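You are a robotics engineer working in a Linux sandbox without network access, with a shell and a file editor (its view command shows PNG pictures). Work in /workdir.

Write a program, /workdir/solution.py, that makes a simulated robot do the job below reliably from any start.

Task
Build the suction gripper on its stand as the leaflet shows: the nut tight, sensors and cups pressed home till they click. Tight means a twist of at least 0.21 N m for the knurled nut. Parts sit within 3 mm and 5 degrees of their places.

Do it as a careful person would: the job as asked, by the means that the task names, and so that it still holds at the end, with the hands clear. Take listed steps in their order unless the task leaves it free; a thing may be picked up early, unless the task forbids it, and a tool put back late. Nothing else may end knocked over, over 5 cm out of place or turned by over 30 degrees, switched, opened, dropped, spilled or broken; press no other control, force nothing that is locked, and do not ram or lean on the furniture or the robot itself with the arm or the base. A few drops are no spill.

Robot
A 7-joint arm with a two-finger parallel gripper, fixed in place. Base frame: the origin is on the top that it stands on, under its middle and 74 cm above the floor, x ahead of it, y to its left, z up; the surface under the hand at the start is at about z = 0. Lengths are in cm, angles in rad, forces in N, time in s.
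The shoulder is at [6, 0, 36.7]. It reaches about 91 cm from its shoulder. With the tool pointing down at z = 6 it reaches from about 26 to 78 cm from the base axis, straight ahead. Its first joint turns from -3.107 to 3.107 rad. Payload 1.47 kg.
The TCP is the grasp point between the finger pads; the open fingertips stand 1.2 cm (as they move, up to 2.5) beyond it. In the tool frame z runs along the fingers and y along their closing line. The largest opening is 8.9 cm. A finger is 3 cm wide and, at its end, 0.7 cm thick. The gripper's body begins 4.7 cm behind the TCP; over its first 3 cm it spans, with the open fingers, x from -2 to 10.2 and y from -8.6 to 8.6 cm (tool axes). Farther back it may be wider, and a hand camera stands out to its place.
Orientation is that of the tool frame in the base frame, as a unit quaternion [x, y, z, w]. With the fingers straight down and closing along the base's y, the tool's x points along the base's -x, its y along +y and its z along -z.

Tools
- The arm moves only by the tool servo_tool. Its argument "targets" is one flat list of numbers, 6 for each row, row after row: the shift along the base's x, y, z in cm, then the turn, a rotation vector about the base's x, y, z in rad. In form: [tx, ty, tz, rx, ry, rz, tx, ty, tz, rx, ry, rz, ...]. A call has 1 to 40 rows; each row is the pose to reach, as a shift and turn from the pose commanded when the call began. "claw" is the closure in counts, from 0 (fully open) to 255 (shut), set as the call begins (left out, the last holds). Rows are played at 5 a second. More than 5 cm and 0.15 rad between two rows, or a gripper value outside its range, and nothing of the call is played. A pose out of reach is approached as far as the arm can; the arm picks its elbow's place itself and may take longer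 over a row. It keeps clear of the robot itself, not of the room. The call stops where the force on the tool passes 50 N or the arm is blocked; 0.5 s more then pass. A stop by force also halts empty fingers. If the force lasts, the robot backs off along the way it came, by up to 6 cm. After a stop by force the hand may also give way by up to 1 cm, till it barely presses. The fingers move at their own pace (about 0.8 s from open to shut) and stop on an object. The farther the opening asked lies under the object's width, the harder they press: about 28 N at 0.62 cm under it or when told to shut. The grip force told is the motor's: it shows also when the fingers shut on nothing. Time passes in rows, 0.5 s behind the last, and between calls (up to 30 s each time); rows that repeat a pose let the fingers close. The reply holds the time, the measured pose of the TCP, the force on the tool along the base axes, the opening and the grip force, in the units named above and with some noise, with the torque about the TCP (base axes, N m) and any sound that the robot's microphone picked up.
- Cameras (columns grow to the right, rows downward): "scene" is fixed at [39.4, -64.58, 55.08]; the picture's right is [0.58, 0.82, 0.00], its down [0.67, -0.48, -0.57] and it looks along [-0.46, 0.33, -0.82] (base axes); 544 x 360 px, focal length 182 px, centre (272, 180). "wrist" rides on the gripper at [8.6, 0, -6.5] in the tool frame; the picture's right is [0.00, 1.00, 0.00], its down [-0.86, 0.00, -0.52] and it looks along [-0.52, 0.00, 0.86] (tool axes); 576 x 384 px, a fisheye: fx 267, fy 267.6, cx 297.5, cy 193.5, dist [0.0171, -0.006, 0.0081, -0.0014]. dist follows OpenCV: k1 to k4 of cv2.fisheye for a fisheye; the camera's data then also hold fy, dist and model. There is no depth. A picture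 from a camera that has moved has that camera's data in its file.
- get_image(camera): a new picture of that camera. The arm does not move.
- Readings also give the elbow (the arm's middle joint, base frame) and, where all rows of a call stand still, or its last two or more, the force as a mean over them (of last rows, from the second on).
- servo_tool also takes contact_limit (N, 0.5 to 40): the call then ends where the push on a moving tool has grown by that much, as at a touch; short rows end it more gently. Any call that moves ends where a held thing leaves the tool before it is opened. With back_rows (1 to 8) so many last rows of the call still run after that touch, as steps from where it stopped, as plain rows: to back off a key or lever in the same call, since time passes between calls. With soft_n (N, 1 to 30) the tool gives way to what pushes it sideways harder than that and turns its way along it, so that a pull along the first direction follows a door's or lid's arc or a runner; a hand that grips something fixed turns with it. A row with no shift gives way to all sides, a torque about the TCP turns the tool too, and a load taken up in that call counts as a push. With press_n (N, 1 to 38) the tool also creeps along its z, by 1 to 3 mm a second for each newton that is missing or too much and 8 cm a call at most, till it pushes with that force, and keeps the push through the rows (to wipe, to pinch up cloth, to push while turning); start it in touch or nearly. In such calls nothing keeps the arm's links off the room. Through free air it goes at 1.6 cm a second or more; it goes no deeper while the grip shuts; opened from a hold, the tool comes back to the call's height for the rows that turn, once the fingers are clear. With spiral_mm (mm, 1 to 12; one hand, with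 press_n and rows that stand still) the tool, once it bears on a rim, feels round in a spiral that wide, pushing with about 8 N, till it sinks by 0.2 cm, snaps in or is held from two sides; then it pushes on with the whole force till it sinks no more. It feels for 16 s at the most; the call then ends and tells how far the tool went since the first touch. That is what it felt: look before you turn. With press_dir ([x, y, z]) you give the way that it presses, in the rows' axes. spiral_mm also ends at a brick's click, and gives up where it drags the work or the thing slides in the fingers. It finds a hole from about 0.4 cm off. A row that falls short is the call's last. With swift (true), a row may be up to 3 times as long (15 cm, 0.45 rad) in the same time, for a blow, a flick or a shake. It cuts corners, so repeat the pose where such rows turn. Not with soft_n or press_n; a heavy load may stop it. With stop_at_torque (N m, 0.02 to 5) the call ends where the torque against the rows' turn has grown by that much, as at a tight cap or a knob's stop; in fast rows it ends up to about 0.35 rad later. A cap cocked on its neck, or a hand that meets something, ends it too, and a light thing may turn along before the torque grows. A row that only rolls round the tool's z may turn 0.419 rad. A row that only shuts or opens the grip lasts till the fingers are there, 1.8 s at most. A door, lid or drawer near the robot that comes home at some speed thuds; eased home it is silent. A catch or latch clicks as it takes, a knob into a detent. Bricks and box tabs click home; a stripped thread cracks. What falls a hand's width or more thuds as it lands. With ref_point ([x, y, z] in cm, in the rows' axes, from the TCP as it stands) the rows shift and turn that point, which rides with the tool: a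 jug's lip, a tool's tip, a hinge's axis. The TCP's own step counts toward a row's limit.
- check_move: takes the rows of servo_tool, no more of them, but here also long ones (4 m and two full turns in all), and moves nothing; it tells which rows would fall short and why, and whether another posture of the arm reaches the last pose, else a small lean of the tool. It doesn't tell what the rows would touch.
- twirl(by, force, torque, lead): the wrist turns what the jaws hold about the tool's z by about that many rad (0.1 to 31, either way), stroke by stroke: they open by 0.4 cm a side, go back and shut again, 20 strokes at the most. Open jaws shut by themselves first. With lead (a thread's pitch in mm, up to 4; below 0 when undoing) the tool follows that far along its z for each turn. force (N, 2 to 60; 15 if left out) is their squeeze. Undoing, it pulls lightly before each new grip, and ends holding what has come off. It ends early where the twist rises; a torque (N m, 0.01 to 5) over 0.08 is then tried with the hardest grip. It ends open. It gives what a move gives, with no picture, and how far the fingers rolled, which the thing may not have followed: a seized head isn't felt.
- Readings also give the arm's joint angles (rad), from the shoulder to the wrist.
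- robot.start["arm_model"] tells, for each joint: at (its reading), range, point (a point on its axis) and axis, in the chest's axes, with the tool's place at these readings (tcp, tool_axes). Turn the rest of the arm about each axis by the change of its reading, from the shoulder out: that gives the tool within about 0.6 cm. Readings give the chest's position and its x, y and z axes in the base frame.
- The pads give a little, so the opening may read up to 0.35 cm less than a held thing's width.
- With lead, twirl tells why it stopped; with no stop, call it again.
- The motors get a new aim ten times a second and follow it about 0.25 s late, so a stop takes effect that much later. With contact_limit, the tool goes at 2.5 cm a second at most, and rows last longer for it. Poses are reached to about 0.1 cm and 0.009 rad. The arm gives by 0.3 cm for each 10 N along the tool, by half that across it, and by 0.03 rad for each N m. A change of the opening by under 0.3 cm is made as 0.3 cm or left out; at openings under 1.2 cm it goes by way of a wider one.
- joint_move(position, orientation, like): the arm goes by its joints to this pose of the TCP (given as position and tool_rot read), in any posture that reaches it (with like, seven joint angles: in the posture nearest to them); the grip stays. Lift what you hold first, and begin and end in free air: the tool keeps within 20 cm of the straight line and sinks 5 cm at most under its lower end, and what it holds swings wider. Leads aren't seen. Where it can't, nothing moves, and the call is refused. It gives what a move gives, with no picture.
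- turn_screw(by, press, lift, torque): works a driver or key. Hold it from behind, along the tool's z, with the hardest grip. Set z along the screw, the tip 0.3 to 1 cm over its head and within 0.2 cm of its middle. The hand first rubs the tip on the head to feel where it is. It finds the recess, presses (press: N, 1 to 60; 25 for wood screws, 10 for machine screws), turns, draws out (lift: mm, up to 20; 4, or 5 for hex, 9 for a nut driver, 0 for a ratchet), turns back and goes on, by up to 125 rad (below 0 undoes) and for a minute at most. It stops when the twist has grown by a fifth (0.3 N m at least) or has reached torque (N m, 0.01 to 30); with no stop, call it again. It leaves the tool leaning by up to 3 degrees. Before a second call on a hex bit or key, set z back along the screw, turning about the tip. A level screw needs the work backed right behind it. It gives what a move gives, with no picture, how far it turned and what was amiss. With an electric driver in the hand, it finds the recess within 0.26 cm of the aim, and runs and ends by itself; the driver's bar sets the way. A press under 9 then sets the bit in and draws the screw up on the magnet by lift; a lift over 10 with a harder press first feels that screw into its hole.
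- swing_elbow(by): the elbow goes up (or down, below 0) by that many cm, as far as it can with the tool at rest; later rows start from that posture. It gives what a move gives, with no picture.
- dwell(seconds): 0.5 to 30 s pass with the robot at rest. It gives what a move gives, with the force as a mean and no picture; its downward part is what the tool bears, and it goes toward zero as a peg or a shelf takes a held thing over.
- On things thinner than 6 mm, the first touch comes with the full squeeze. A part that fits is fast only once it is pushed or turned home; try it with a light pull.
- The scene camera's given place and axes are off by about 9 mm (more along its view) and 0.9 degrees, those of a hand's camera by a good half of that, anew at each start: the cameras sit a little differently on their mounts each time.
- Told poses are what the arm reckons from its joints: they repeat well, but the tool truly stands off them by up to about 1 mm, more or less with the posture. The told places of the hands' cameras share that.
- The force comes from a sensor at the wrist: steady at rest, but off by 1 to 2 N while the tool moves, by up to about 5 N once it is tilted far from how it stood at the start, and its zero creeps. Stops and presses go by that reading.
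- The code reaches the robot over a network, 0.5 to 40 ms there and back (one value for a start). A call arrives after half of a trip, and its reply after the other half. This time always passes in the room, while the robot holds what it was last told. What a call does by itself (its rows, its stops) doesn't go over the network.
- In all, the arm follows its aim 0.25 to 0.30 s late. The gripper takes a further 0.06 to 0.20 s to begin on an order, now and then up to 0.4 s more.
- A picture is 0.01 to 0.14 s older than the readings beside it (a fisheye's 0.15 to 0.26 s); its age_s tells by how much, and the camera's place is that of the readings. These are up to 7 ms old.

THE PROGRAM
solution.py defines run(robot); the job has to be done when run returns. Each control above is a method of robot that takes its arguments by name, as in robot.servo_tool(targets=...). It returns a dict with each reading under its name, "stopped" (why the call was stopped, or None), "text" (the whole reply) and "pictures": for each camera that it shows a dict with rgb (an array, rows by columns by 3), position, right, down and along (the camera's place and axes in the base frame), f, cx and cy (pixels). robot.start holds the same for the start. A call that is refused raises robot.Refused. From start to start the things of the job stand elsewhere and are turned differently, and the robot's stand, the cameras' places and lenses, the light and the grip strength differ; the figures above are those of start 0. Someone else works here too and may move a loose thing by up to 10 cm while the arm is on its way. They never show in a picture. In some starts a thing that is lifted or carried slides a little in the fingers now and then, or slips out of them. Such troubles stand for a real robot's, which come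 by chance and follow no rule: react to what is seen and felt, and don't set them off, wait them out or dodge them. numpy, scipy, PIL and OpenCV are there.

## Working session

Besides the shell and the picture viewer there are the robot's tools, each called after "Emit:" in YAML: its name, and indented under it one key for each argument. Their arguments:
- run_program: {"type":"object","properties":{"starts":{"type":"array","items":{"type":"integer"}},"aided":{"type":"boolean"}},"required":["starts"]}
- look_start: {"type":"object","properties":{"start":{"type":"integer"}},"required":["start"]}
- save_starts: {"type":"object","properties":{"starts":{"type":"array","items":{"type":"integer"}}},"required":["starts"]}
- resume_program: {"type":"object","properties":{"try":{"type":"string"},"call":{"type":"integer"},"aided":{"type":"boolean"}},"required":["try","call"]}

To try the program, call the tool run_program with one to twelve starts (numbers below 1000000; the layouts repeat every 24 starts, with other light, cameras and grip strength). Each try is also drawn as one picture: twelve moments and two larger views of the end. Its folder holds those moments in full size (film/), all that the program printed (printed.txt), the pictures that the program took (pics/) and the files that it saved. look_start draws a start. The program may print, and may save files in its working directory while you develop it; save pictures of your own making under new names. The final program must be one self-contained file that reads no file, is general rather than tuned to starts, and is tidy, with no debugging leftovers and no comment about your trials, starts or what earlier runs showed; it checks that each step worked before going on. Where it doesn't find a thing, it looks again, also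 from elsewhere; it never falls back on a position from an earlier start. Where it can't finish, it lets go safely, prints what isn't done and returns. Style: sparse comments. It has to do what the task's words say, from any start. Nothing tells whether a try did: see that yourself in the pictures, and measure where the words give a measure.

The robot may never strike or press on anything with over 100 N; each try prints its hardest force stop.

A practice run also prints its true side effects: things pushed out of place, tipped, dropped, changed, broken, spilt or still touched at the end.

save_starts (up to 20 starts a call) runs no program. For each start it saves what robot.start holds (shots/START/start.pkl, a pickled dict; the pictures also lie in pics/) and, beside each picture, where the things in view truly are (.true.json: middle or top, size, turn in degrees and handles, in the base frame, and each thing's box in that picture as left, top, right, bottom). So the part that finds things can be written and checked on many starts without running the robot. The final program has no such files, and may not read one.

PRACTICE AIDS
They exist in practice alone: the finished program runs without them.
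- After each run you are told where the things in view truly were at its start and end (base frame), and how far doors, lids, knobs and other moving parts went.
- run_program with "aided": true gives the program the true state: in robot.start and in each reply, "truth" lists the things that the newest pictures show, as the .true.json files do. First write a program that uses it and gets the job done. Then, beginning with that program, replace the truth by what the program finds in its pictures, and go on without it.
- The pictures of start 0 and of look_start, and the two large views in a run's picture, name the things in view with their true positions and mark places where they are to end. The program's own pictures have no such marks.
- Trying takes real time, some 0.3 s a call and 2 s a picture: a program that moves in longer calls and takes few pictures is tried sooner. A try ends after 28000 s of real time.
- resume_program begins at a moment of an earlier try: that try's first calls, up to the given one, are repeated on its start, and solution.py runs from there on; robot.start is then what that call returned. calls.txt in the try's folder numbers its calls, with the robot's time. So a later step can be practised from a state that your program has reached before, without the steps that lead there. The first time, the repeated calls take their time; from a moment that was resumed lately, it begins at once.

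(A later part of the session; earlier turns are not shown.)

```bash
cd /workdir; cat src/10_geometry.py src/40_world.py
```

```text
"""Builds the suction gripper on its stand. Lengths are in cm, angles in rad, poses are 4 x 4."""
import copy
import itertools
from dataclasses import dataclass, replace
from functools import cached_property, lru_cache

import cv2
import numpy as np
from scipy import ndimage
from scipy.spatial.transform import Rotation

X, Y, Z = np.eye(3)


# ---------------------------------------------------------------- geometry

def unit(v):
    return v / (np.linalg.norm(v, axis=-1, keepdims=True) + 1e-12)


def wrap(a):
    return (a + np.pi) % (2 * np.pi) - np.pi


def heading(v):
    return np.arctan2(v[1], v[0])


def angle(a, b):
    return np.arccos(np.clip(unit(a) @ unit(b), -1, 1))


def pose(at=(0, 0, 0), turn=(0, 0, 0)):
    T = np.eye(4)
    T[:3, :3] = cv2.Rodrigues(np.array(turn, float))[0]
    T[:3, 3] = at
    return T


def from_axes(at, x, z):
    z = unit(np.asarray(z, float))
    y = unit(np.cross(z, x))
    T = np.eye(4)
    T[:3] = np.column_stack([np.cross(y, z), y, z, at])
    return T


def inv(T):
    return np.linalg.inv(T)


def apply(T, P):
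    return np.asarray(P, float) @ T[:3, :3].T + T[:3, 3]


def shifted(T, d):
    return pose(d) @ T


def turn_between(A, B):
    return Rotation.from_matrix(B[:3, :3] @ A[:3, :3].T).as_rotvec()


def ring(r, z=0.0, n=24, at=(0, 0)):
    a = (np.arange(n) + 0.5) * 2 * np.pi / n
    return np.column_stack([at[0] + r * np.cos(a), at[1] + r * np.sin(a), np.full(n, z)])


# ---------------------------------------------------------------- shapes

STEEL, DARK, RED, BRASS, WHITE, SLATE, AMBER = range(7)
# The mix of R, G and B in which each material stands out; steel can be lighter or darker than its ground.
CONTRAST = np.array([[0.6, 0.4, 0], [-0.33, -0.33, -0.34], [1, -0.5, -0.5], [0.5, 0.5, -1], [0.6, 0.4, 0],
                     [0, -0.3, -0.7], [0.4, 0.35, -0.75]])
# Materials in the same group differ little from each other.
GROUP = np.array([STEEL, DARK, RED, BRASS, STEEL, DARK, AMBER, -1])


def box(material, x, y, z):
    lo, hi = np.array([sorted(x), sorted(y), sorted(z)]).T
    return [[*(lo + hi) / 2, *(hi - lo) / 2, 0, 0, material]]


def lathe(material, *profile, at=(0, 0)):
    return [[*at, (z0 + z1) / 2, (r0 + r1) / 2, (r0 + r1) / 2, (z1 - z0) / 2, 1, (r1 - r0) / (z1 - z0), material]
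            for (r0, z0), (r1, z1) in zip(profile, profile[1:]) if z1 > z0]


def disc(material, r, z0, z1, at=(0, 0)):
    return lathe(material, (r, z0), (r, z1), at=at)


class Shape:
    """Boxes and upright cones, with round marks (x, y, z, radius, material) that face up, or down at z = 0."""

    def __init__(self, solids, marks=(), pitch=0.5):
        s = np.array(solids, float)
        self.mid, self.half, self.round, self.slope = s[:, :3], s[:, 3:6], s[:, 6] > 0, s[:, 7]
        self.material = s[:, 8].astype(int)
        self.marks, self.pitch = marks, pitch
        reach = self.half + np.outer(abs(self.slope) * self.half[:, 2], [1, 1, 0])
        self.lo, self.hi = (self.mid - reach).min(0), (self.mid + reach).max(0)
        self.centre = (self.lo + self.hi) / 2

    def distances(self, P):
        (x, y, z), (w, d, h) = P.T[..., None] - self.mid.T[:, None], self.half.T
        a, b, c = abs(x) - w, abs(y) - d, abs(z) - h
        if self.round.any():
            a = np.where(self.round, np.sqrt(x * x + y * y) - w - self.slope * np.clip(z, -h, h), a)
            b = np.where(self.round, -99, b)
        outside = np.sqrt(np.maximum(a, 0) ** 2 + np.maximum(b, 0) ** 2 + np.maximum(c, 0) ** 2)
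        return outside + np.minimum(np.maximum(np.maximum(a, b), c), 0)

    @lru_cache(256)
    def shells(self):
        """Points all over the surface of each solid."""
        out = []
        for mid, half, is_round, slope in zip(self.mid, self.half, self.round, self.slope):
            step = max(0.4, min(half.min(), 1.5), half.max() / 8)
            ticks = [np.linspace(-h, h, int(np.ceil(2 * h / step)) + 1) for h in half]
            if is_round:
                out.append(np.vstack([mid + ring(half[0] + slope * z, z, 12) for z in ticks[2]]))
            else:
                P = np.stack(np.meshgrid(*ticks), -1).reshape(-1, 3)
                out.append(mid + P[(abs(P) > half - 1e-6).any(1)])
        return out

    @cached_property
    def skin(self):
        return np.vstack(self.shells())

    @lru_cache(64)
    def creases(self):
        """Points on the sharp edges: rows of point, both faces' normals and material."""
        rows = []
        for mid, half, is_round, slope, material in zip(self.mid, self.half, self.round, self.slope, self.material):
            if is_round:
                for s in (-1, 1):
                    r = half[0] + s * slope * half[2]
                    for n in ring(1, n=max(12, int(2 * np.pi * r / self.pitch))):
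                        rows.append([*(mid + r * n + s * half[2] * Z), *(s * Z), *unit(n - slope * Z), material])
                continue
            for k, s, t in itertools.product(range(3), (-1, 1), (-1, 1)):
                along, a, b = np.roll(np.eye(3), -k, 0)
                n = max(1, int(2 * half[k] / self.pitch))
                for u in (np.arange(n) + 0.5) * 2 / n - 1:
                    rows.append([*(mid + half * (u * along + s * a + t * b)), *(s * a), *(t * b), material])
        return np.array(rows)

    def contour(self, eye):
        """Outline as seen from eye: points, tangents, outward directions, materials, and which are marks."""
        c = self.creases()
        P, a, b = c[:, :3], c[:, 3:6], c[:, 6:9]
        keep = ((eye - P) * a).sum(1) * ((eye - P) * b).sum(1) < 0
        rows = [np.column_stack([P, np.cross(a, b), a + b, c[:, 9], np.zeros(len(c))])[keep]]
        for i in np.flatnonzero(self.round):
            e, r, h, slope = eye - self.mid[i], self.half[i, 0], self.half[i, 2], self.slope[i]
            k = (r + slope * e[2]) / (np.hypot(e[0], e[1]) + 1e-9)
            count = max(1, int(2 * np.hypot(h, h * slope) / self.pitch))
            for side in (-1, 1) if abs(k) < 1 else ():
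                t = heading(e) + side * np.arccos(k)
                n = np.array([np.cos(t), np.sin(t), 0])
                rows += [[*(self.mid[i] + (r + slope * z) * n + z * Z), *(Z + slope * n), *(n - slope * Z),
                          self.material[i], 0] for z in ((np.arange(count) + 0.5) * 2 / count - 1) * h]
        for x, y, z, r, material in self.marks:
            if unit(eye - (x, y, z))[2] * (1 if z else -1) > 0.4:
                rows += [[*((x, y, z) + r * n), -n[1], n[0], 0, *n, material, 1] for n in ring(1, n=12)]
        rows = np.vstack(rows)
        P, tangent = rows[:, :3], unit(rows[:, 3:6])
        out = unit(np.cross(tangent, eye - P))
        out *= np.sign((out * rows[:, 6:9]).sum(1))[:, None]
        return P, tangent, out, rows[:, 9].astype(int), rows[:, 10] > 0


def h_frame(material, thick):
    return (box(material, (-4.32, 4.32), (-1.79, 1.79), (0, thick))
            + box(material, (4.32, 6.68), (-5.48, 5.48), (0, thick))
            + box(material, (-6.68, -4.32), (-5.48, 5.48), (0, thick)))


CORNERS = [(x, y) for x in (-5.5, 5.5) for y in (-4.2, 4.2)]
GROMMETS = [(-5.5, 0), (5.5, 0)]
BLOCK_TOP = 6.2
HOLDER_TOP = 1.6
SHAPES = {
    'stand': Shape(box(SLATE, (-5.97, 5.97), (-4.49, 4.49), (0, 1)) + box(SLATE, (-8.18, 8.18), (-1.2, 1.2), (0, 0.5))
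                   + disc(DARK, 2.45, 1, 3) + disc(STEEL, 3.6, 3, 3.7)
                   + box(STEEL, (-2.98, 2.98), (-1.88, 1.88), (3.7, BLOCK_TOP))
                   + box(STEEL, (-1.9, 1.9), (-3.1, -1.88), (4.3, 5.4)) + disc(STEEL, 0.4, BLOCK_TOP, 10.75),
                   [(x, 0, 0.8, 0.47, WHITE) for x in (-7.15, 7.15)]),
    'holder': Shape(box(DARK, (-10, 10), (-7.5, 7.5), (0, 0.4)) + box(WHITE, (-10, 10), (-7.5, 7.5), (0.4, HOLDER_TOP)),
                    pitch=1.0),
    'leaflet': Shape(box(WHITE, (-21, 21), (0, 29.7), (-0.3, 0)), pitch=1.5),
    'carrier': Shape(h_frame(STEEL, 1.0) + disc(STEEL, 1.1, 1.0, 2.4),
                     [(x, y, z, 0.44, DARK) for x, y in CORNERS for z in (0, 1)] + [(0, 0, z, 0.46, DARK) for z in (0, 2.4)]),
    'guide': Shape(h_frame(RED, 0.8) + sum((disc(DARK, 1.05, 0.8, 1.03, at) for at in GROMMETS), []),
                   [(x, y, z, 0.47, DARK) for x, y in CORNERS + [(0, 0)] for z in (0, 0.8)]
                   + [(x, y, 0, 0.62, DARK) for x, y in GROMMETS]),
    'stem': Shape(disc(STEEL, 0.39, 0, 0.93) + disc(BRASS, 0.78, 0.93, 2.32) + disc(STEEL, 0.39, 2.32, 5.5)
                  + disc(STEEL, 0.27, 5.5, 6.28), pitch=0.2),
    'sensor': Shape(disc(STEEL, 0.58, 0, 1.2) + disc(STEEL, 0.93, 1.2, 1.45) + disc(AMBER, 0.69, 1.45, 3.93),
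                    [(0, 0, 3.96, 0.38, STEEL)], pitch=0.2),
    'cup': Shape(lathe(DARK, (0.83, 0), (0.83, 1.0), (1.16, 1.32), (0.82, 1.68), (1.29, 2.13), (1.29, 2.19)),
                 [(0, 0, 2.1, 0.2, DARK)], pitch=0.2),
    'nut': Shape(disc(STEEL, 0.8, 0, 0.5) + disc(STEEL, 1.36, 0.5, 1.52),
                 [(0, 0, 1.52, 0.42, DARK), (0, 0, 0, 0.47, DARK)], pitch=0.2),
    'plinth': Shape(box(DARK, (-14.5, 14), (-9, 22), (7.3, 10)) + disc(DARK, 10, 0, 7.3)
                    + disc(WHITE, 7, 10, 45, (6, 0)) + disc(DARK, 4, 10, 90, (-11, 17))),
    'wall': Shape(box(WHITE, (0, 20), (-200, 200), (-10, 200))),
}


def tip_depth(width):
    """How far the fingertips stand beyond the TCP; they move on an arc."""
    return np.sqrt(5.5 ** 2 - (width / 2 - 0.9) ** 2) - 3.0


@lru_cache(256)
def hand_shape(width, with_camera=True):
    g, tip = width / 2, tip_depth(width)
    solids = (box(DARK, (-2, 3.8), (-5.3, 5.3), (-7.7, -6.5)) + box(WHITE, (-3.8, 3.8), (-5.3, 5.3), (-16, -7.7))
              + box(WHITE, (-5, 5), (-5, 5), (-30, -16))
              + box(DARK, (-6.6, -3.8), (-2.5, 2.5), (-16, -9)) + box(DARK, (3.8, 8), (-0.9, 0.9), (-15, -9)))
    for s in (-1, 1):
        for outer, back, front in ((0.7, 1.9, 0), (1.3, 4.2, 1.9), (2.0, 5.6, 4.2), (3.3, 6.5, 5.6),
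                                   (min(5.0, 8.7 - g), 10, 6.5)):
            solids += box(DARK, (-1.52, 1.52), (s * g, s * (g + outer)), (tip - back, tip - front))
    if with_camera:
        solids += box(DARK, (7, 10.3), (-1.9, 1.9), (-10.5, -5.3)) + box(DARK, (7, 11.9), (-1.9, 1.9), (-10.5, -7))
    return Shape(solids)


class Body:
    def __init__(self, kind, T, shape=None):
        self.kind, self.T, self.shape = kind, T, shape or SHAPES[kind]
        self.score, self.seen = 0.0, 0

    @property
    def centre(self):
        return apply(self.T, self.shape.centre)

    @property
    def axis(self):
        return self.T[:3, 2]

    def near(self, P, within):
        """Indices of the points that may lie within that distance, and their distances to each solid."""
        q = (P - self.T[:3, 3]) @ self.T[:3, :3]
        x, y, z = (abs(q - self.shape.centre) < self.shape.hi - self.shape.centre + within).T
        i = np.flatnonzero(x & y & z)
        return i, self.shape.distances(q[i]) if len(i) else np.zeros((0, 1))

    def gap(self, P, within=2.5):
        return self.near(P, max(within, 0))[1].min(initial=within)


# ---------------------------------------------------------------- the work place

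COUNTS = {'carrier': 1, 'guide': 1, 'stem': 4, 'sensor': 2, 'cup': 4, 'nut': 1}
FRAMES = ('carrier', 'guide')
# The least share of its outline that must show for a part to count as seen.
PLAIN = {'carrier': 0.35, 'guide': 0.35, 'stem': 0.27, 'sensor': 0.38, 'cup': 0.45, 'nut': 0.38}
LINK_RADIUS = 6.0


class World:
    """What is known of the table and the things on it."""

    def __init__(self):
        self.plinth = Body('plinth', np.eye(4))
        self.stand = self.holder = self.leaflet = self.table = self.bare = None
        self.walls, self.loose, self.ghosts, self.planned, self.mounted = [], [], [], [], {}

    @property
    def things(self):
        return [b for b in (self.plinth, self.stand, self.holder, self.leaflet) if b] + self.parts

    @property
    def parts(self):
        return [*self.mounted.values(), *self.loose]

    def lacking(self, kind):
        return COUNTS[kind] - sum(b.kind == kind for b in self.parts)

    def floor(self, P, below):
        """The height of the highest surface, up to below, that a part at each point would rest on."""
        flat, top = P.reshape(-1, 3) * (1, 1, 0), np.zeros(P.size // 3)
        for body in self.things:
            if body.kind in ('stand', 'holder', *FRAMES) and tilt(body) < 0.1:
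                wide = body.shape.half[:, 0] > 1.15
                for z in set((body.shape.mid + body.shape.half)[wide, 2] + body.T[2, 3]):
                    i, d = body.near(flat + (z - 0.15) * Z, 0)
                    i = i[(d.min(1) < 0) & (z < below)]
                    top[i] = np.maximum(top[i], z)
        return top.reshape(P.shape[:-1])

    def find_bounds(self, views):
        """The leaflet, the bare table, and walls at its back and far end."""
        frame = self.stand.T
        self.leaflet = find_leaflet(frame, views)
        self.table = Map(frame, (-70, 80), (-60, 50), 1.0, views)
        bare = cv2.morphologyEx(np.uint8(self.table.layer(SOLID, 0, 1) < 0.35), cv2.MORPH_OPEN, np.ones((3, 3)))
        labels = ndimage.label(bare)[0]
        self.bare = labels == np.bincount(labels[labels > 0], minlength=1).argmax()
        x, y = self.table.x[self.bare], self.table.y[self.bare]
        self.extent = min(x.min(), -45), max(x.max(), 45), min(y.min(), -25), max(y.max(), 27)
        self.walls = [Body('wall', frame @ pose(self.extent[1] * X)),
                      Body('wall', frame @ pose(self.extent[3] * Y, np.pi / 2 * Z))]

    def find_frames(self, views):
        grid = Map(self.stand.T, self.extent[:2], self.extent[2:], 0.5, views, self.things)
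        if not self.holder:
            holder = find_flat('holder', grid, LIGHT, HOLDER_TOP, self.things)
            self.holder = holder if holder and merit(holder) > 0.3 else None
        for kind, tone, z in (('guide', SCARLET, 0.8), ('carrier', LIGHT, 1.0)):
            if not self.lacking(kind):
                continue
            frame = find_flat(kind, grid, tone, z, self.things, 4)
            if not frame or merit(frame) < 0.6:
                space = Map(self.stand.T, self.extent[:2], self.extent[2:], 0.6, views, [self.plinth, self.leaflet])
                askew = max(find_askew(kind, space, tone, self.things), key=merit)
                frame = askew if not frame or merit(askew) > merit(frame) + 0.1 else frame
            frame = max(frame, turned_over(frame, views, self.things), key=merit)
            if kind == 'guide':
                frame = face_checked(frame, views, self.things)
            if merit(frame) > PLAIN[kind]:
                self.loose.append(frame)

    def find_seated(self, kind, seat, views):
        """Finds a part that has come to rest in a seat, or on its rim."""
        found = max((fit(Body(kind, shifted(seat, z * Z)), nearest_views(views, seat[:3, 3], 4), self.things,
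                         (0.15, 0.15, 0.15, 0.03, 0.03, 0), (4, 3, 2, 2)) for z in (0, 0.4, 0.8)), key=merit)
        if self.trust(found) > PLAIN[kind] + 0.08:
            self.loose.append(found)

    def find_small(self, views, below=2.0):
        """Finds the small parts that are lacking, on surfaces up to a height."""
        x0, x1, y0, y1 = np.add(self.extent, (4, -4, 2, -4)) if below < 3 else (-9, 9, -8, 8)
        cover = [b for b in self.things if b.kind not in LOOKS] if below < 3 else ()
        grid = Map(self.stand.T, (x0, x1), (y0, y1), 0.3, views, cover)
        floor = self.floor(grid.points, below)
        card = apply(inv(self.leaflet.T), grid.points)
        allowed = (abs(card[..., 0]) > 22) | (card[..., 1] < -0.4)
        for kind in filter(self.lacking, LOOKS):
            seeds = []
            for tone, pattern, z in clues(kind):
                peaks = [T[:3, 3] for _, T in grid.peaks(grid.layer(tone, floor + z), pattern, 2.5, [0], 30, 1.5, allowed)]
                peaks = [at + self.floor(at, below) * Z for at in peaks]
                seeds += enumerate(at for at in peaks if self.is_free(at + z * Z, 0.5))
            found, tried = [], []
            for _, at in sorted(seeds, key=lambda seed: seed[0]):
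                if all(np.linalg.norm(at - p) > 1.2 for p in tried) and len(tried) < self.lacking(kind) + 9:
                    tried.append(at)
                    part = best_rest(kind, at, views, self.things)
                    self.tried = getattr(self, 'tried', []) + [part]  # DEBUG
                    if self.fits(part):
                        found = self.distinct(found + [part])
                    if sum(self.trust(b) > PLAIN[kind] + 0.14 for b in found) >= self.lacking(kind):
                        break
            for part in found:
                if self.lacking(kind) and self.trust(part) > PLAIN[kind]:
                    self.loose.append(part)

    def has_left(self, body, views):
        """Whether the views plainly show that a thing is not at its place."""
        check = fit(Body(body.kind, body.T), nearest_views(views, body.centre, 4),
                    [b for b in self.things if b is not body], (0.2, 0.2, 0.02, 0, 0, 0.01), (3, 2))
        return check.seen > 45 and check.score < 0.2

    def confirms(self, part, views, afresh=False):
        """Fits a part to new views, if need be in any way that it can rest there; tells whether they show it."""
        others = [b for b in self.things if b is not part]
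        spin = 0.1 if part.kind not in LOOKS or np.sin(tilt(part)) > 0.1 else 0
        rock = 0.02 * (part.kind in FRAMES and np.linalg.norm(part.T - settled(part)) + tilt(part) > 0.1)
        found = fit(Body(part.kind, part.T), views, others, (0.5, 0.5, 0.02 + 5 * rock, rock, rock, spin))
        if afresh and part.kind in LOOKS and merit(found) < PLAIN[part.kind] + 0.25:
            at = mark(part) * (1, 1, 0)
            found = max(found, best_rest(part.kind, at + self.floor(at, part.centre[2]) * Z, views, others), key=merit)
        if part.kind == 'guide':
            found = face_checked(found, views, others)
        part.score, part.seen = found.score, found.seen
        if merit(found) > PLAIN[part.kind] + 0.12 * (not afresh):
            part.T = found.T
            return True
        return False

    def update(self, views, seats):
        """Forgets what the views show to have left, and finds what is lacking; seats are pairs of a kind and a pose."""
        def stays(body):
            near = nearest_views(views, body.centre, 4)
            return not near or self.confirms(body, near) or body.seen < 45

        if self.holder and self.has_left(self.holder, views):
            self.holder = None
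        self.loose = list(filter(stays, self.loose))
        self.find_frames(views)
        if not self.lacking('guide') and not any(b.kind == 'guide' for b in self.mounted.values()):
            self.mounted = {step: b for step, b in self.mounted.items() if b.kind != 'stem' or not self.has_left(b, views)}
        for kind, seat in seats:
            if self.lacking(kind) and all(np.linalg.norm((b.T - seat)[:3, 3]) > 1.2 or b.kind != kind for b in self.loose):
                self.find_seated(kind, seat, views)
        self.find_small(views)
        if any(map(self.lacking, LOOKS)):
            self.find_small(views, 11)

    def distinct(self, parts):
        best = []
        for part in sorted(parts, key=self.trust, reverse=True):
            if all(np.linalg.norm(mark(part) - mark(b)) > 1.4 for b in best):
                best.append(part)
        return best

    def fits(self, part):
        """Whether a part could lie there: in nothing else, and borne by something."""
        return -0.3 < bedding(part, self.things) < 0.4 and self.is_free(mark(part), 0.3)

    def trust(self, part):
        """Less where little of it shows, or where a closer look has found none before."""
        doubts = sum(b.kind == part.kind and np.linalg.norm(b.centre - part.centre) < 1.5 for b in self.ghosts)
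        return part.score * part.seen / (part.seen + 30) - 0.15 * doubts

    def is_free(self, point, margin):
        return min(b.gap(point[None]) for b in self.things) > margin

    def is_bare(self, at, view, held):
        """Checks a place on the table, and strikes it off where something has been put there."""
        P = at + np.vstack([ring(r) for r in np.arange(0.5, 8 if held.kind in FRAMES else 4, 0.5)])
        uv = view.project(P)[None]
        seen = view.inside(uv) * view.sample(view.unhidden([held]), uv)
        if (seen * view.sample(view.tones[SOLID], uv)).sum() < 12 + 0.05 * seen.sum():
            return True
        self.bare &= np.linalg.norm(self.table.points - at, axis=2) > 6
        return False

    def free_spots(self, part, count=4):
        """Places on the bare table, in easy reach and far from other things."""
        P = self.table.points.reshape(-1, 3)
        room = ndimage.distance_transform_edt(self.bare).ravel()
        for body in self.loose:
            if body is not part:
                i, d = body.near(P + 0.5 * Z, 10)
                room[i] = np.minimum(room[i], d.min(1))
        reach = np.linalg.norm((P - SHOULDER)[:, :2], axis=1)
        to_stand = np.linalg.norm(P - self.stand.T[:3, 3], axis=1)
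        need = 7 if part.kind in FRAMES else 2.5
        value = (np.minimum(room - need, 5) - 0.4 * np.maximum(abs(reach - 50) - 5, 0) - 0.02 * to_stand
                 - 0.5 * np.maximum(17 + need - to_stand, 0) - 0.5 * np.maximum(self.table.y.ravel() - 3, 0))
        value[room < need + 1] = -99
        spots = []
        while len(spots) < count and value.max() > -99:
            spots.append(P[value.argmax()] * (1, 1, 0))
            value[np.linalg.norm(P - spots[-1], axis=1) < 7] = -99
        return spots

    def clearance(self, tool, width, links=(), load=None, skip=()):
        """The least gap, up to 2.5, of the hand, the arm's links and a carried part from all else.

        Heights are known better than places, so what lies beneath counts as farther."""
        hand = Body('hand', tool, hand_shape(round(width, 1)))
        skin = apply(tool, hand.shape.skin)
        gap = min(2.5, (skin[:, 2] * np.where(hand.shape.skin[:, 2] > -3, 6, 0.7)).min())
        carried = None if load is None else apply(load.T, load.shape.skin) + 0.5 * Z
        for body in (b for b in self.things[::-1] + self.walls + self.planned if b not in skip):
            if gap < 0:
                break
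            if body.kind not in COUNTS:
                gap = body.gap(skin + 0.3 * Z, gap if load is None else body.gap(carried, gap))
            elif np.linalg.norm(body.centre - tool[:3, 3]) < 40:
                points, lower = apply(body.T, body.shape.skin), Z * (body.kind in FRAMES)
                gap = hand.gap(points - 0.3 * lower, gap if load is None else load.gap(points - 0.5 * lower, gap))
            if len(links) and body is not self.plinth:
                gap = min(body.gap(links, LINK_RADIUS + gap), links[:, 2].min()) - LINK_RADIUS
        return gap
```

```bash
cd /workdir; cat src/60_plan.py
```

```text
# ---------------------------------------------------------------- grasps

# Where each part may be held: the point, its width there, how far the fingertips reach past it, and the cost.
GRIPS = {'stem': [((0, 0, 4.4), 0.78, 1.1, 0), ((0, 0, 1.62), 1.56, 0.7, 0.6)],
         'sensor': [((0, 0, 3.0), 1.38, 0.9, 0), ((0, 0, 2.3), 1.38, 0.75, 0.3)],
         'cup': [((0, 0, 1.65), 2.58, 1.4, 0), ((0, 0, 1.2), 2.58, 1.0, 0.3), ((0, 0, 1.9), 2.58, 0.7, 0.4)],
         'nut': [((0, 0, 1.0), 2.72, 0.7, 0), ((0, 0, 0.75), 2.72, 0.7, 0.3), ((0, 0, 1.2), 2.72, 0.45, 0.6)]}
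for frame_kind, top, under in (('carrier', 0.7, 0.3), ('guide', 0.6, 0.2)):
    GRIPS[frame_kind] = [((x, y, z), 2.36 if x else 3.58, top - 0.12, bool(x))
                         for x, y in [(0, 0)] + CORNERS for z in (top, under)]
# The lean and the drop from which each part still settles upright.
STEADY = {'stem': (0, 0.1), 'sensor': (0, 0.15), 'cup': (0.3, 0.4), 'nut': (0.3, 0.4)}

SLIMMEST = {'stem': 0.78, 'sensor': 1.38, 'cup': 1.7, 'nut': 1.52}


@dataclass
class Grasp:
    tool: np.ndarray
    width: float
    point: np.ndarray
    cost: float
    neat: bool = True
    opening: float = 0.0
    way: list = None
    place: np.ndarray = None


def lean_in_hand(tool, part):
    """The angle by which the part's axis leans from the tool's back toward its camera."""
    return np.arctan2(part.axis @ tool[:3, 0], -part.axis @ tool[:3, 2])


def pinched(part, tool, width):
    """The width of all that would come between the pads."""
    P = apply(inv(tool) @ part.T, part.shape.skin)
    between = (abs(P[:, 0]) < 1.65) & (P[:, 2] < tip_depth(width) + 0.1)
    return width if part.kind in FRAMES else max(width, 2 * abs(P[between, 1]).max(initial=0))


def pinches(part):
    """The grips of a part, each with the lines along which the fingers may close, and whether it keeps its pose."""
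    level = unit(np.cross(Z, part.axis if 0.1 < tilt(part) < 3.04 else part.centre - SHOULDER))
    turns = np.arange(24) * np.pi / 12
    across = Rotation.from_rotvec(np.outer(turns, part.axis)).apply(unit(level - (level @ part.axis) * part.axis))
    for point, *grip in GRIPS[part.kind]:
        if part.kind in FRAMES:
            yield point, *grip, [y for y in np.outer((1, -1), part.T[:3, int(point[0] == 0)]) if abs(y[2]) < 0.7], True
        else:
            yield point, *grip, [y for y in across if abs(y[2]) < 0.3], True
    if part.kind not in FRAMES and np.sin(tilt(part)) > 0.3:
        lines, spare = Rotation.from_rotvec(np.outer(turns, Z)).apply(level), max(part.shape.centre[2] - 1.1, 0)
        for z in {0, spare, -spare}:
            yield part.shape.centre + z * Z, SLIMMEST[part.kind], 0.9, 1 + 0.3 * abs(z), lines, False


def stations(way):
    """Points along a way, a centimetre apart at the most."""
    return [at for a, b in zip(way, way[1:])
            for at in np.linspace(a[:3, 3], b[:3, 3], int(np.linalg.norm((b - a)[:3, 3])) + 2)[1:]]


class Planner:
    def __init__(self, world, chain):
        self.world, self.chain = world, chain

    def grasps(self, part, straight=False):
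        """All ways to hold a part, or those along its axis, that keep the fingertips off what it rests on."""
        floor = apply(part.T, part.shape.skin)[:, 2].min()
        for local, width, depth, cost, lines, neat in list(pinches(part))[:1 if straight else None]:
            point = apply(part.T, local)
            for y in lines:
                down = unit(y[2] * y - Z)
                turns = [] if straight else [t / 10 for t in range(-7, 13) if t or tilt(part) > 0.1]
                downs = [np.cos(t) * down + np.sin(t) * np.cross(y, down) for t in turns]
                for z in downs + [-part.axis] * bool(tilt(part) < 0.7 and neat):
                    x = np.cross(y, z)
                    turned = abs(wrap(heading(x) - azimuth(point)))
                    effort = (cost + 2 * abs(y[2]) + angle(z, -Z) * (1 + 0.7 * abs(np.sin(turned))) + 0.15 * turned
                              + 2 * abs(np.sin(2 * angle(y, part.axis))) * (not neat))
                    lower = (0, 0.3, 0.6, 0.9, 1.2) + (-0.6, -0.9, -1.2) * (part.kind in FRAMES)
                    for aside in lower if abs(x[2]) > 0.15 else (0, 0.45, -0.45, 0.9, -0.9):
                        room = point[2] - floor - 0.12 - (1.52 - aside) * abs(x[2]) - abs(y[2]) * (width / 2 + 1.4)
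                        past = min(depth, room / -z[2])
                        if past > (0.4 if straight else 0.17 if width < 1 and neat else 0.27):
                            at = point + np.copysign(1, x[2]) * aside * x + (past - tip_depth(width)) * z
                            hold = min(past / min(depth, 0.8), (1.52 - abs(aside)) / 0.8, 1)
                            yield Grasp(from_axes(at, x, z), width, point, effort + 2 * (1 - hold) + 0.4 * abs(aside), neat)

    def ways(self, tool, rise):
        """Ways from a pose up to free air: straight, or first out from under something."""
        yield 0, [tool, shifted(tool, rise * Z)]
        if tool[2, 2] > -0.95:
            yield 0.3, [tool] + [shifted(tool, d) for d in (0.4 * Z, -6 * tool[:3, 2], rise * Z - 6 * tool[:3, 2])]
        out = azimuth(tool[:, 3]) + np.pi * (np.linalg.norm((tool[:3, 3] - SHOULDER)[:2]) > 45)
        for length, lift, turn in itertools.product((4, 9), (2.8, 0.8), (0, 0.8, -0.8, 1.6, -1.6, 3.1)):
            side = length * np.array([np.cos(out + turn), np.sin(out + turn), 0])
            yield 0.5, [tool] + [shifted(tool, d) for d in (lift * Z, lift * Z + side, rise * Z + side)]

    def free_way(self, part, tool, opening, width, threaded=()):
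        """A way along which the open hand passes, and the hand with the part gripped at width; with its cost, or None."""
        world, hold, skin = self.world, inv(tool) @ part.T, apply(part.T, part.shape.skin)

        def open_gap(T):
            grazes = Body('hand', T, hand_shape(round(opening, 1))).gap(skin, 0.15) < 0.15
            return 0 if grazes else world.clearance(T, opening, skip=[part])

        @lru_cache(None)
        def passing(*at):
            T = shifted(tool, np.array(at) - tool[:3, 3])
            gap = open_gap(T)
            if gap > 0 and width:
                return min(gap, world.clearance(T, width, (), Body(part.kind, T @ hold), [part, *threaded]) + 0.2)
            return gap

        gap = open_gap(tool)
        q = self.chain.inverse(tool) if gap >= 0.25 else None
        if q is None or world.clearance(tool, width, self.chain.links(q), skip=[part]) < 0.2:
            return None
        for cost, way in self.ways(tool, max(CRUISE + 0.3 - min(skin[:, 2].min(), tool[2, 3] - 2.5), 5)):
            least = gap
            for at in stations(way):
                least = min(least, passing(*at)) if least >= 0.25 else 0
            if least >= 0.25 and all(self.chain.inverse(T, q) is not None for T in way[1:]):
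                return cost + 2 * max(0.85 - least, 0) + 0.5 * max(abs(q[6]) - 1.8, 0) + 0.4 * abs(q[4]), way
            if threaded:
                break
        return None

    def cheapest(self, part, options):
        """The best of some costed grasps, each with the pitch at which to set the part down (None to keep it)."""
        best, places, feasible, skin = None, {}, 0, apply(part.T, part.shape.skin)
        threaded = [b for b in self.world.things if b is not part and b.kind != 'holder'
                    and min(b.gap(skin), part.gap(apply(b.T, b.shape.skin))) < -0.25]
        for cost, grasp, pitch in sorted(options, key=lambda option: option[0]):
            if best and (cost > best.cost - 0.05 or feasible > 40):
                break
            width = pinched(part, grasp.tool, grasp.width)
            cost += 1.5 * (width > grasp.width + 0.1)
            for more, slack in ((0, 1.5), (0.5, 0.8)):
                found = width + slack < OPEN and self.free_way(part, grasp.tool, width + slack, grasp.width, threaded)
                if found and (not best or cost + more + found[0] < best.cost):
                    place = None if pitch is None else self.place(part, grasp, pitch, places)
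                    if pitch is None or place is not None:
                        best = replace(grasp, cost=cost + more + found[0], opening=width + slack, way=found[1], place=place)
                if found:
                    feasible += 1
                    break
        return best

    def set_down(self, part, hold, width, at, turn, pitch):
        """The tool's pose that brings a held part's middle over a point of the table, and the part's drop from it."""
        tool = pitched(0 * Z, turn, pitch)
        low = apply(tool @ hold, part.shape.skin)[:, 2].min()
        skin = hand_shape(round(width, 1)).skin
        drop = max(0, low - (apply(tool, skin)[:, 2] - np.where(skin[:, 2] > -3, 0.12, 0.8)).min())
        return shifted(tool, at - (*apply(tool @ hold, part.shape.centre)[:2], low - drop)), drop

    def place(self, part, grasp, pitch, cache):
        """Where in the open to set a part down, so that the hand gets away and can go on with it later."""
        hold, tool = inv(grasp.tool) @ part.T, pitched(0 * Z, 0, pitch)
        hand, skin = Body('hand', tool, hand_shape(round(grasp.width + 1.4, 1))), apply(tool @ hold, part.shape.skin)
        if min(hand.gap(skin - z * Z) for z in range(8)) < 0.1:
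            return None
        if 'spots' not in cache:
            cache['spots'] = self.world.free_spots(part)
        for at, turn in itertools.product(cache['spots'], (0, 0.6, -0.6, 1.57, -1.57)):
            tool = self.set_down(part, hold, grasp.width, at, azimuth(at) + turn, pitch)[0]
            q, laid = self.chain.inverse(tool), Body(part.kind, tool @ hold)
            if (q is None or self.chain.inverse(shifted(tool, 7.5 * Z), q) is None
                    or self.world.clearance(tool, grasp.width + 1.5, self.chain.links(q), laid, [part]) < 0.45):
                continue
            key = (*at, round(heading(laid.axis) / 0.3))
            if 1 < tilt(laid) < 2.1 and key not in cache:
                was, part.T = part.T, settled(laid)
                cache[key], part.T = self.aside(part, True), was
            if cache.get(key, True):
                return tool
        return None

    def direct(self, part):
        """A grasp along the part's axis, from which it can be mounted."""
        return self.cheapest(part, [(g.cost, g, None) for g in self.grasps(part, True)])

    def aside(self, part, upright_only=False):
        """A grasp and a place that bring the part into the open, and as near to upright as one move can."""
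        grasps, now = list(self.grasps(part)), tilt(part)
        steady, fall = STEADY.get(part.kind, (0, 0.25))
        on_side = ((np.pi / 2,), 0.1) if part.kind in FRAMES else ((1.6, 1.8), 0.9)
        aims = [({0, steady}, fall)] + [on_side] * bool(now > 2.2) + [((now,), 0.4)] * bool(now > 0.3)
        for leans, most in aims[:1 if upright_only else None]:
            options = []
            for g, lean in itertools.product(grasps, {s * lean for lean in leans for s in (1, -1)}):
                pitch = wrap(lean_in_hand(g.tool, part) + lean) if g.neat else np.arcsin(g.tool[2, 0])
                if -0.95 < pitch < 1.25 and (g.neat or lean == now):
                    drop = self.set_down(part, inv(g.tool) @ part.T, g.width, 0 * Z, 0, pitch)[1]
                    if drop < most:
                        options.append((g.cost + max(0.7 * pitch, -pitch) + 3 * drop + 4 * abs(lean), g, pitch))
            best = self.cheapest(part, options)
            if best:
                return best
        return None

    def pushes(self, part):
        """The level directions that are open to a part, each with the room that it gains centimetre by centimetre."""
        others = [b for b in self.world.things + self.world.walls if b is not part]
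        skin = apply(part.T, part.shape.skin) + 0.25 * Z

        def room(shift):
            return np.mean([min(b.gap((part.centre + shift + z * Z)[None], 10) for b in others) for z in (0, 3, 6)])

        for k in range(16):
            along, gains = (self.world.stand.T @ pose(turn=k * np.pi / 8 * Z))[:3, 0], []
            while len(gains) < 6 and min(b.gap(skin + (len(gains) + 1) * along) for b in others) > -0.2:
                gains.append(room((len(gains) + 1) * along) - room(0))
            if gains and max(gains) > 0.2:
                yield along, gains

    def stroke(self, part):
        """A stroke of the shut fingers toward the open, behind a part or else on top of it; place is where it ends."""
        hand, skin, pushes = hand_shape(0.0), apply(part.T, part.shape.skin), list(self.pushes(part))
        level, spare = min(part.centre[2], skin[:, 2].min() + 0.9), max(part.shape.centre[2] - 0.6, 0)
        random, best = np.random.default_rng(len(self.chain.barred)), None

        def clear(tool):
            return self.world.clearance(tool, 0, skip=[part]) >= 0.25

        for k in range(30000 * bool(pushes)):
            if best and k > 5000:
                break
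            (along, gains), (side, lean, turn, higher, end) = pushes[k % len(pushes)], random.random(5)
            behind = random.random() < 0.6
            tool = pose(turn=1.1 * lean * np.array([np.cos(7 * side), np.sin(7 * side), 0])) @ pitched(0 * Z, 7 * turn)
            tips = apply(tool, hand.skin[hand.skin[:, 2] > 2])
            aim = part.centre + (2 * end - 1) * spare * part.axis - tips[tips[:, 2] < tips[:, 2].min() + 0.5].mean(0)
            tool = shifted(tool, (*aim[:2], level - 0.4 + 0.9 * higher - tips[:, 2].min()))
            while Body('hand', tool, hand).gap(skin) < 0.3:
                tool = shifted(tool, -0.25 * along if behind else 0.15 * Z)
            path = (shifted(tool, s * along - 0.3 * Z * (not behind)) for s in range(7 if behind else 4))
            ends = list(zip(gains, list(itertools.takewhile(clear, path))[1:]))
            gain, place = max(ends, key=lambda pair: pair[0], default=(0, None))
            cost = lean + (2 * max(tool[:3, 2] @ -along, 0) + higher if behind else 3) - 2 * np.sqrt(abs(gain))
            if gain > 0.2 and (not best or cost < best.cost) and self.chain.inverse(place) is not None:
                found = self.free_way(part, tool, 0, 0)
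                if found and all(clear(shifted(place, at - tool[:3, 3])) for at in stations(found[1])):
                    best = Grasp(tool, 0, part.centre, cost, way=found[1], place=place)
        return best

    def over(self, part, hold, seat, hover):
        """The tool's pose with the held part in its seat, to be reached from a height above."""
        if part.kind in FRAMES:
            turns = (0, np.pi)
        else:
            seat = pose(seat[:3, 3])
            now = heading((seat @ inv(hold))[:3, 0])
            turns = heading(self.world.stand.T[:3, 0]) - now + np.array([0, 0.5, -0.5, 1.1, -1.1, 1.57, -1.57, 2.2, -2.2, 3.14])
        options = []
        for turn in turns:
            tool = seat @ pose(turn=turn * Z) @ inv(hold)
            q = self.chain.inverse(tool)
            if q is not None and self.chain.inverse(shifted(tool, hover * Z), q) is not None:
                gap = self.world.clearance(shifted(tool, 0.5 * Z), GRIPS[part.kind][0][1] + 1.2, self.chain.links(q))
                options.append((0.1 * len(options) + max(abs(q[6]) - 1.5, 0) + 3 * max(0.5 - gap, 0), tool))
        if not options:
            raise Mishap(f'the seat of the {part.kind} is out of reach')
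        return min(options, key=lambda option: option[0])[1]
```

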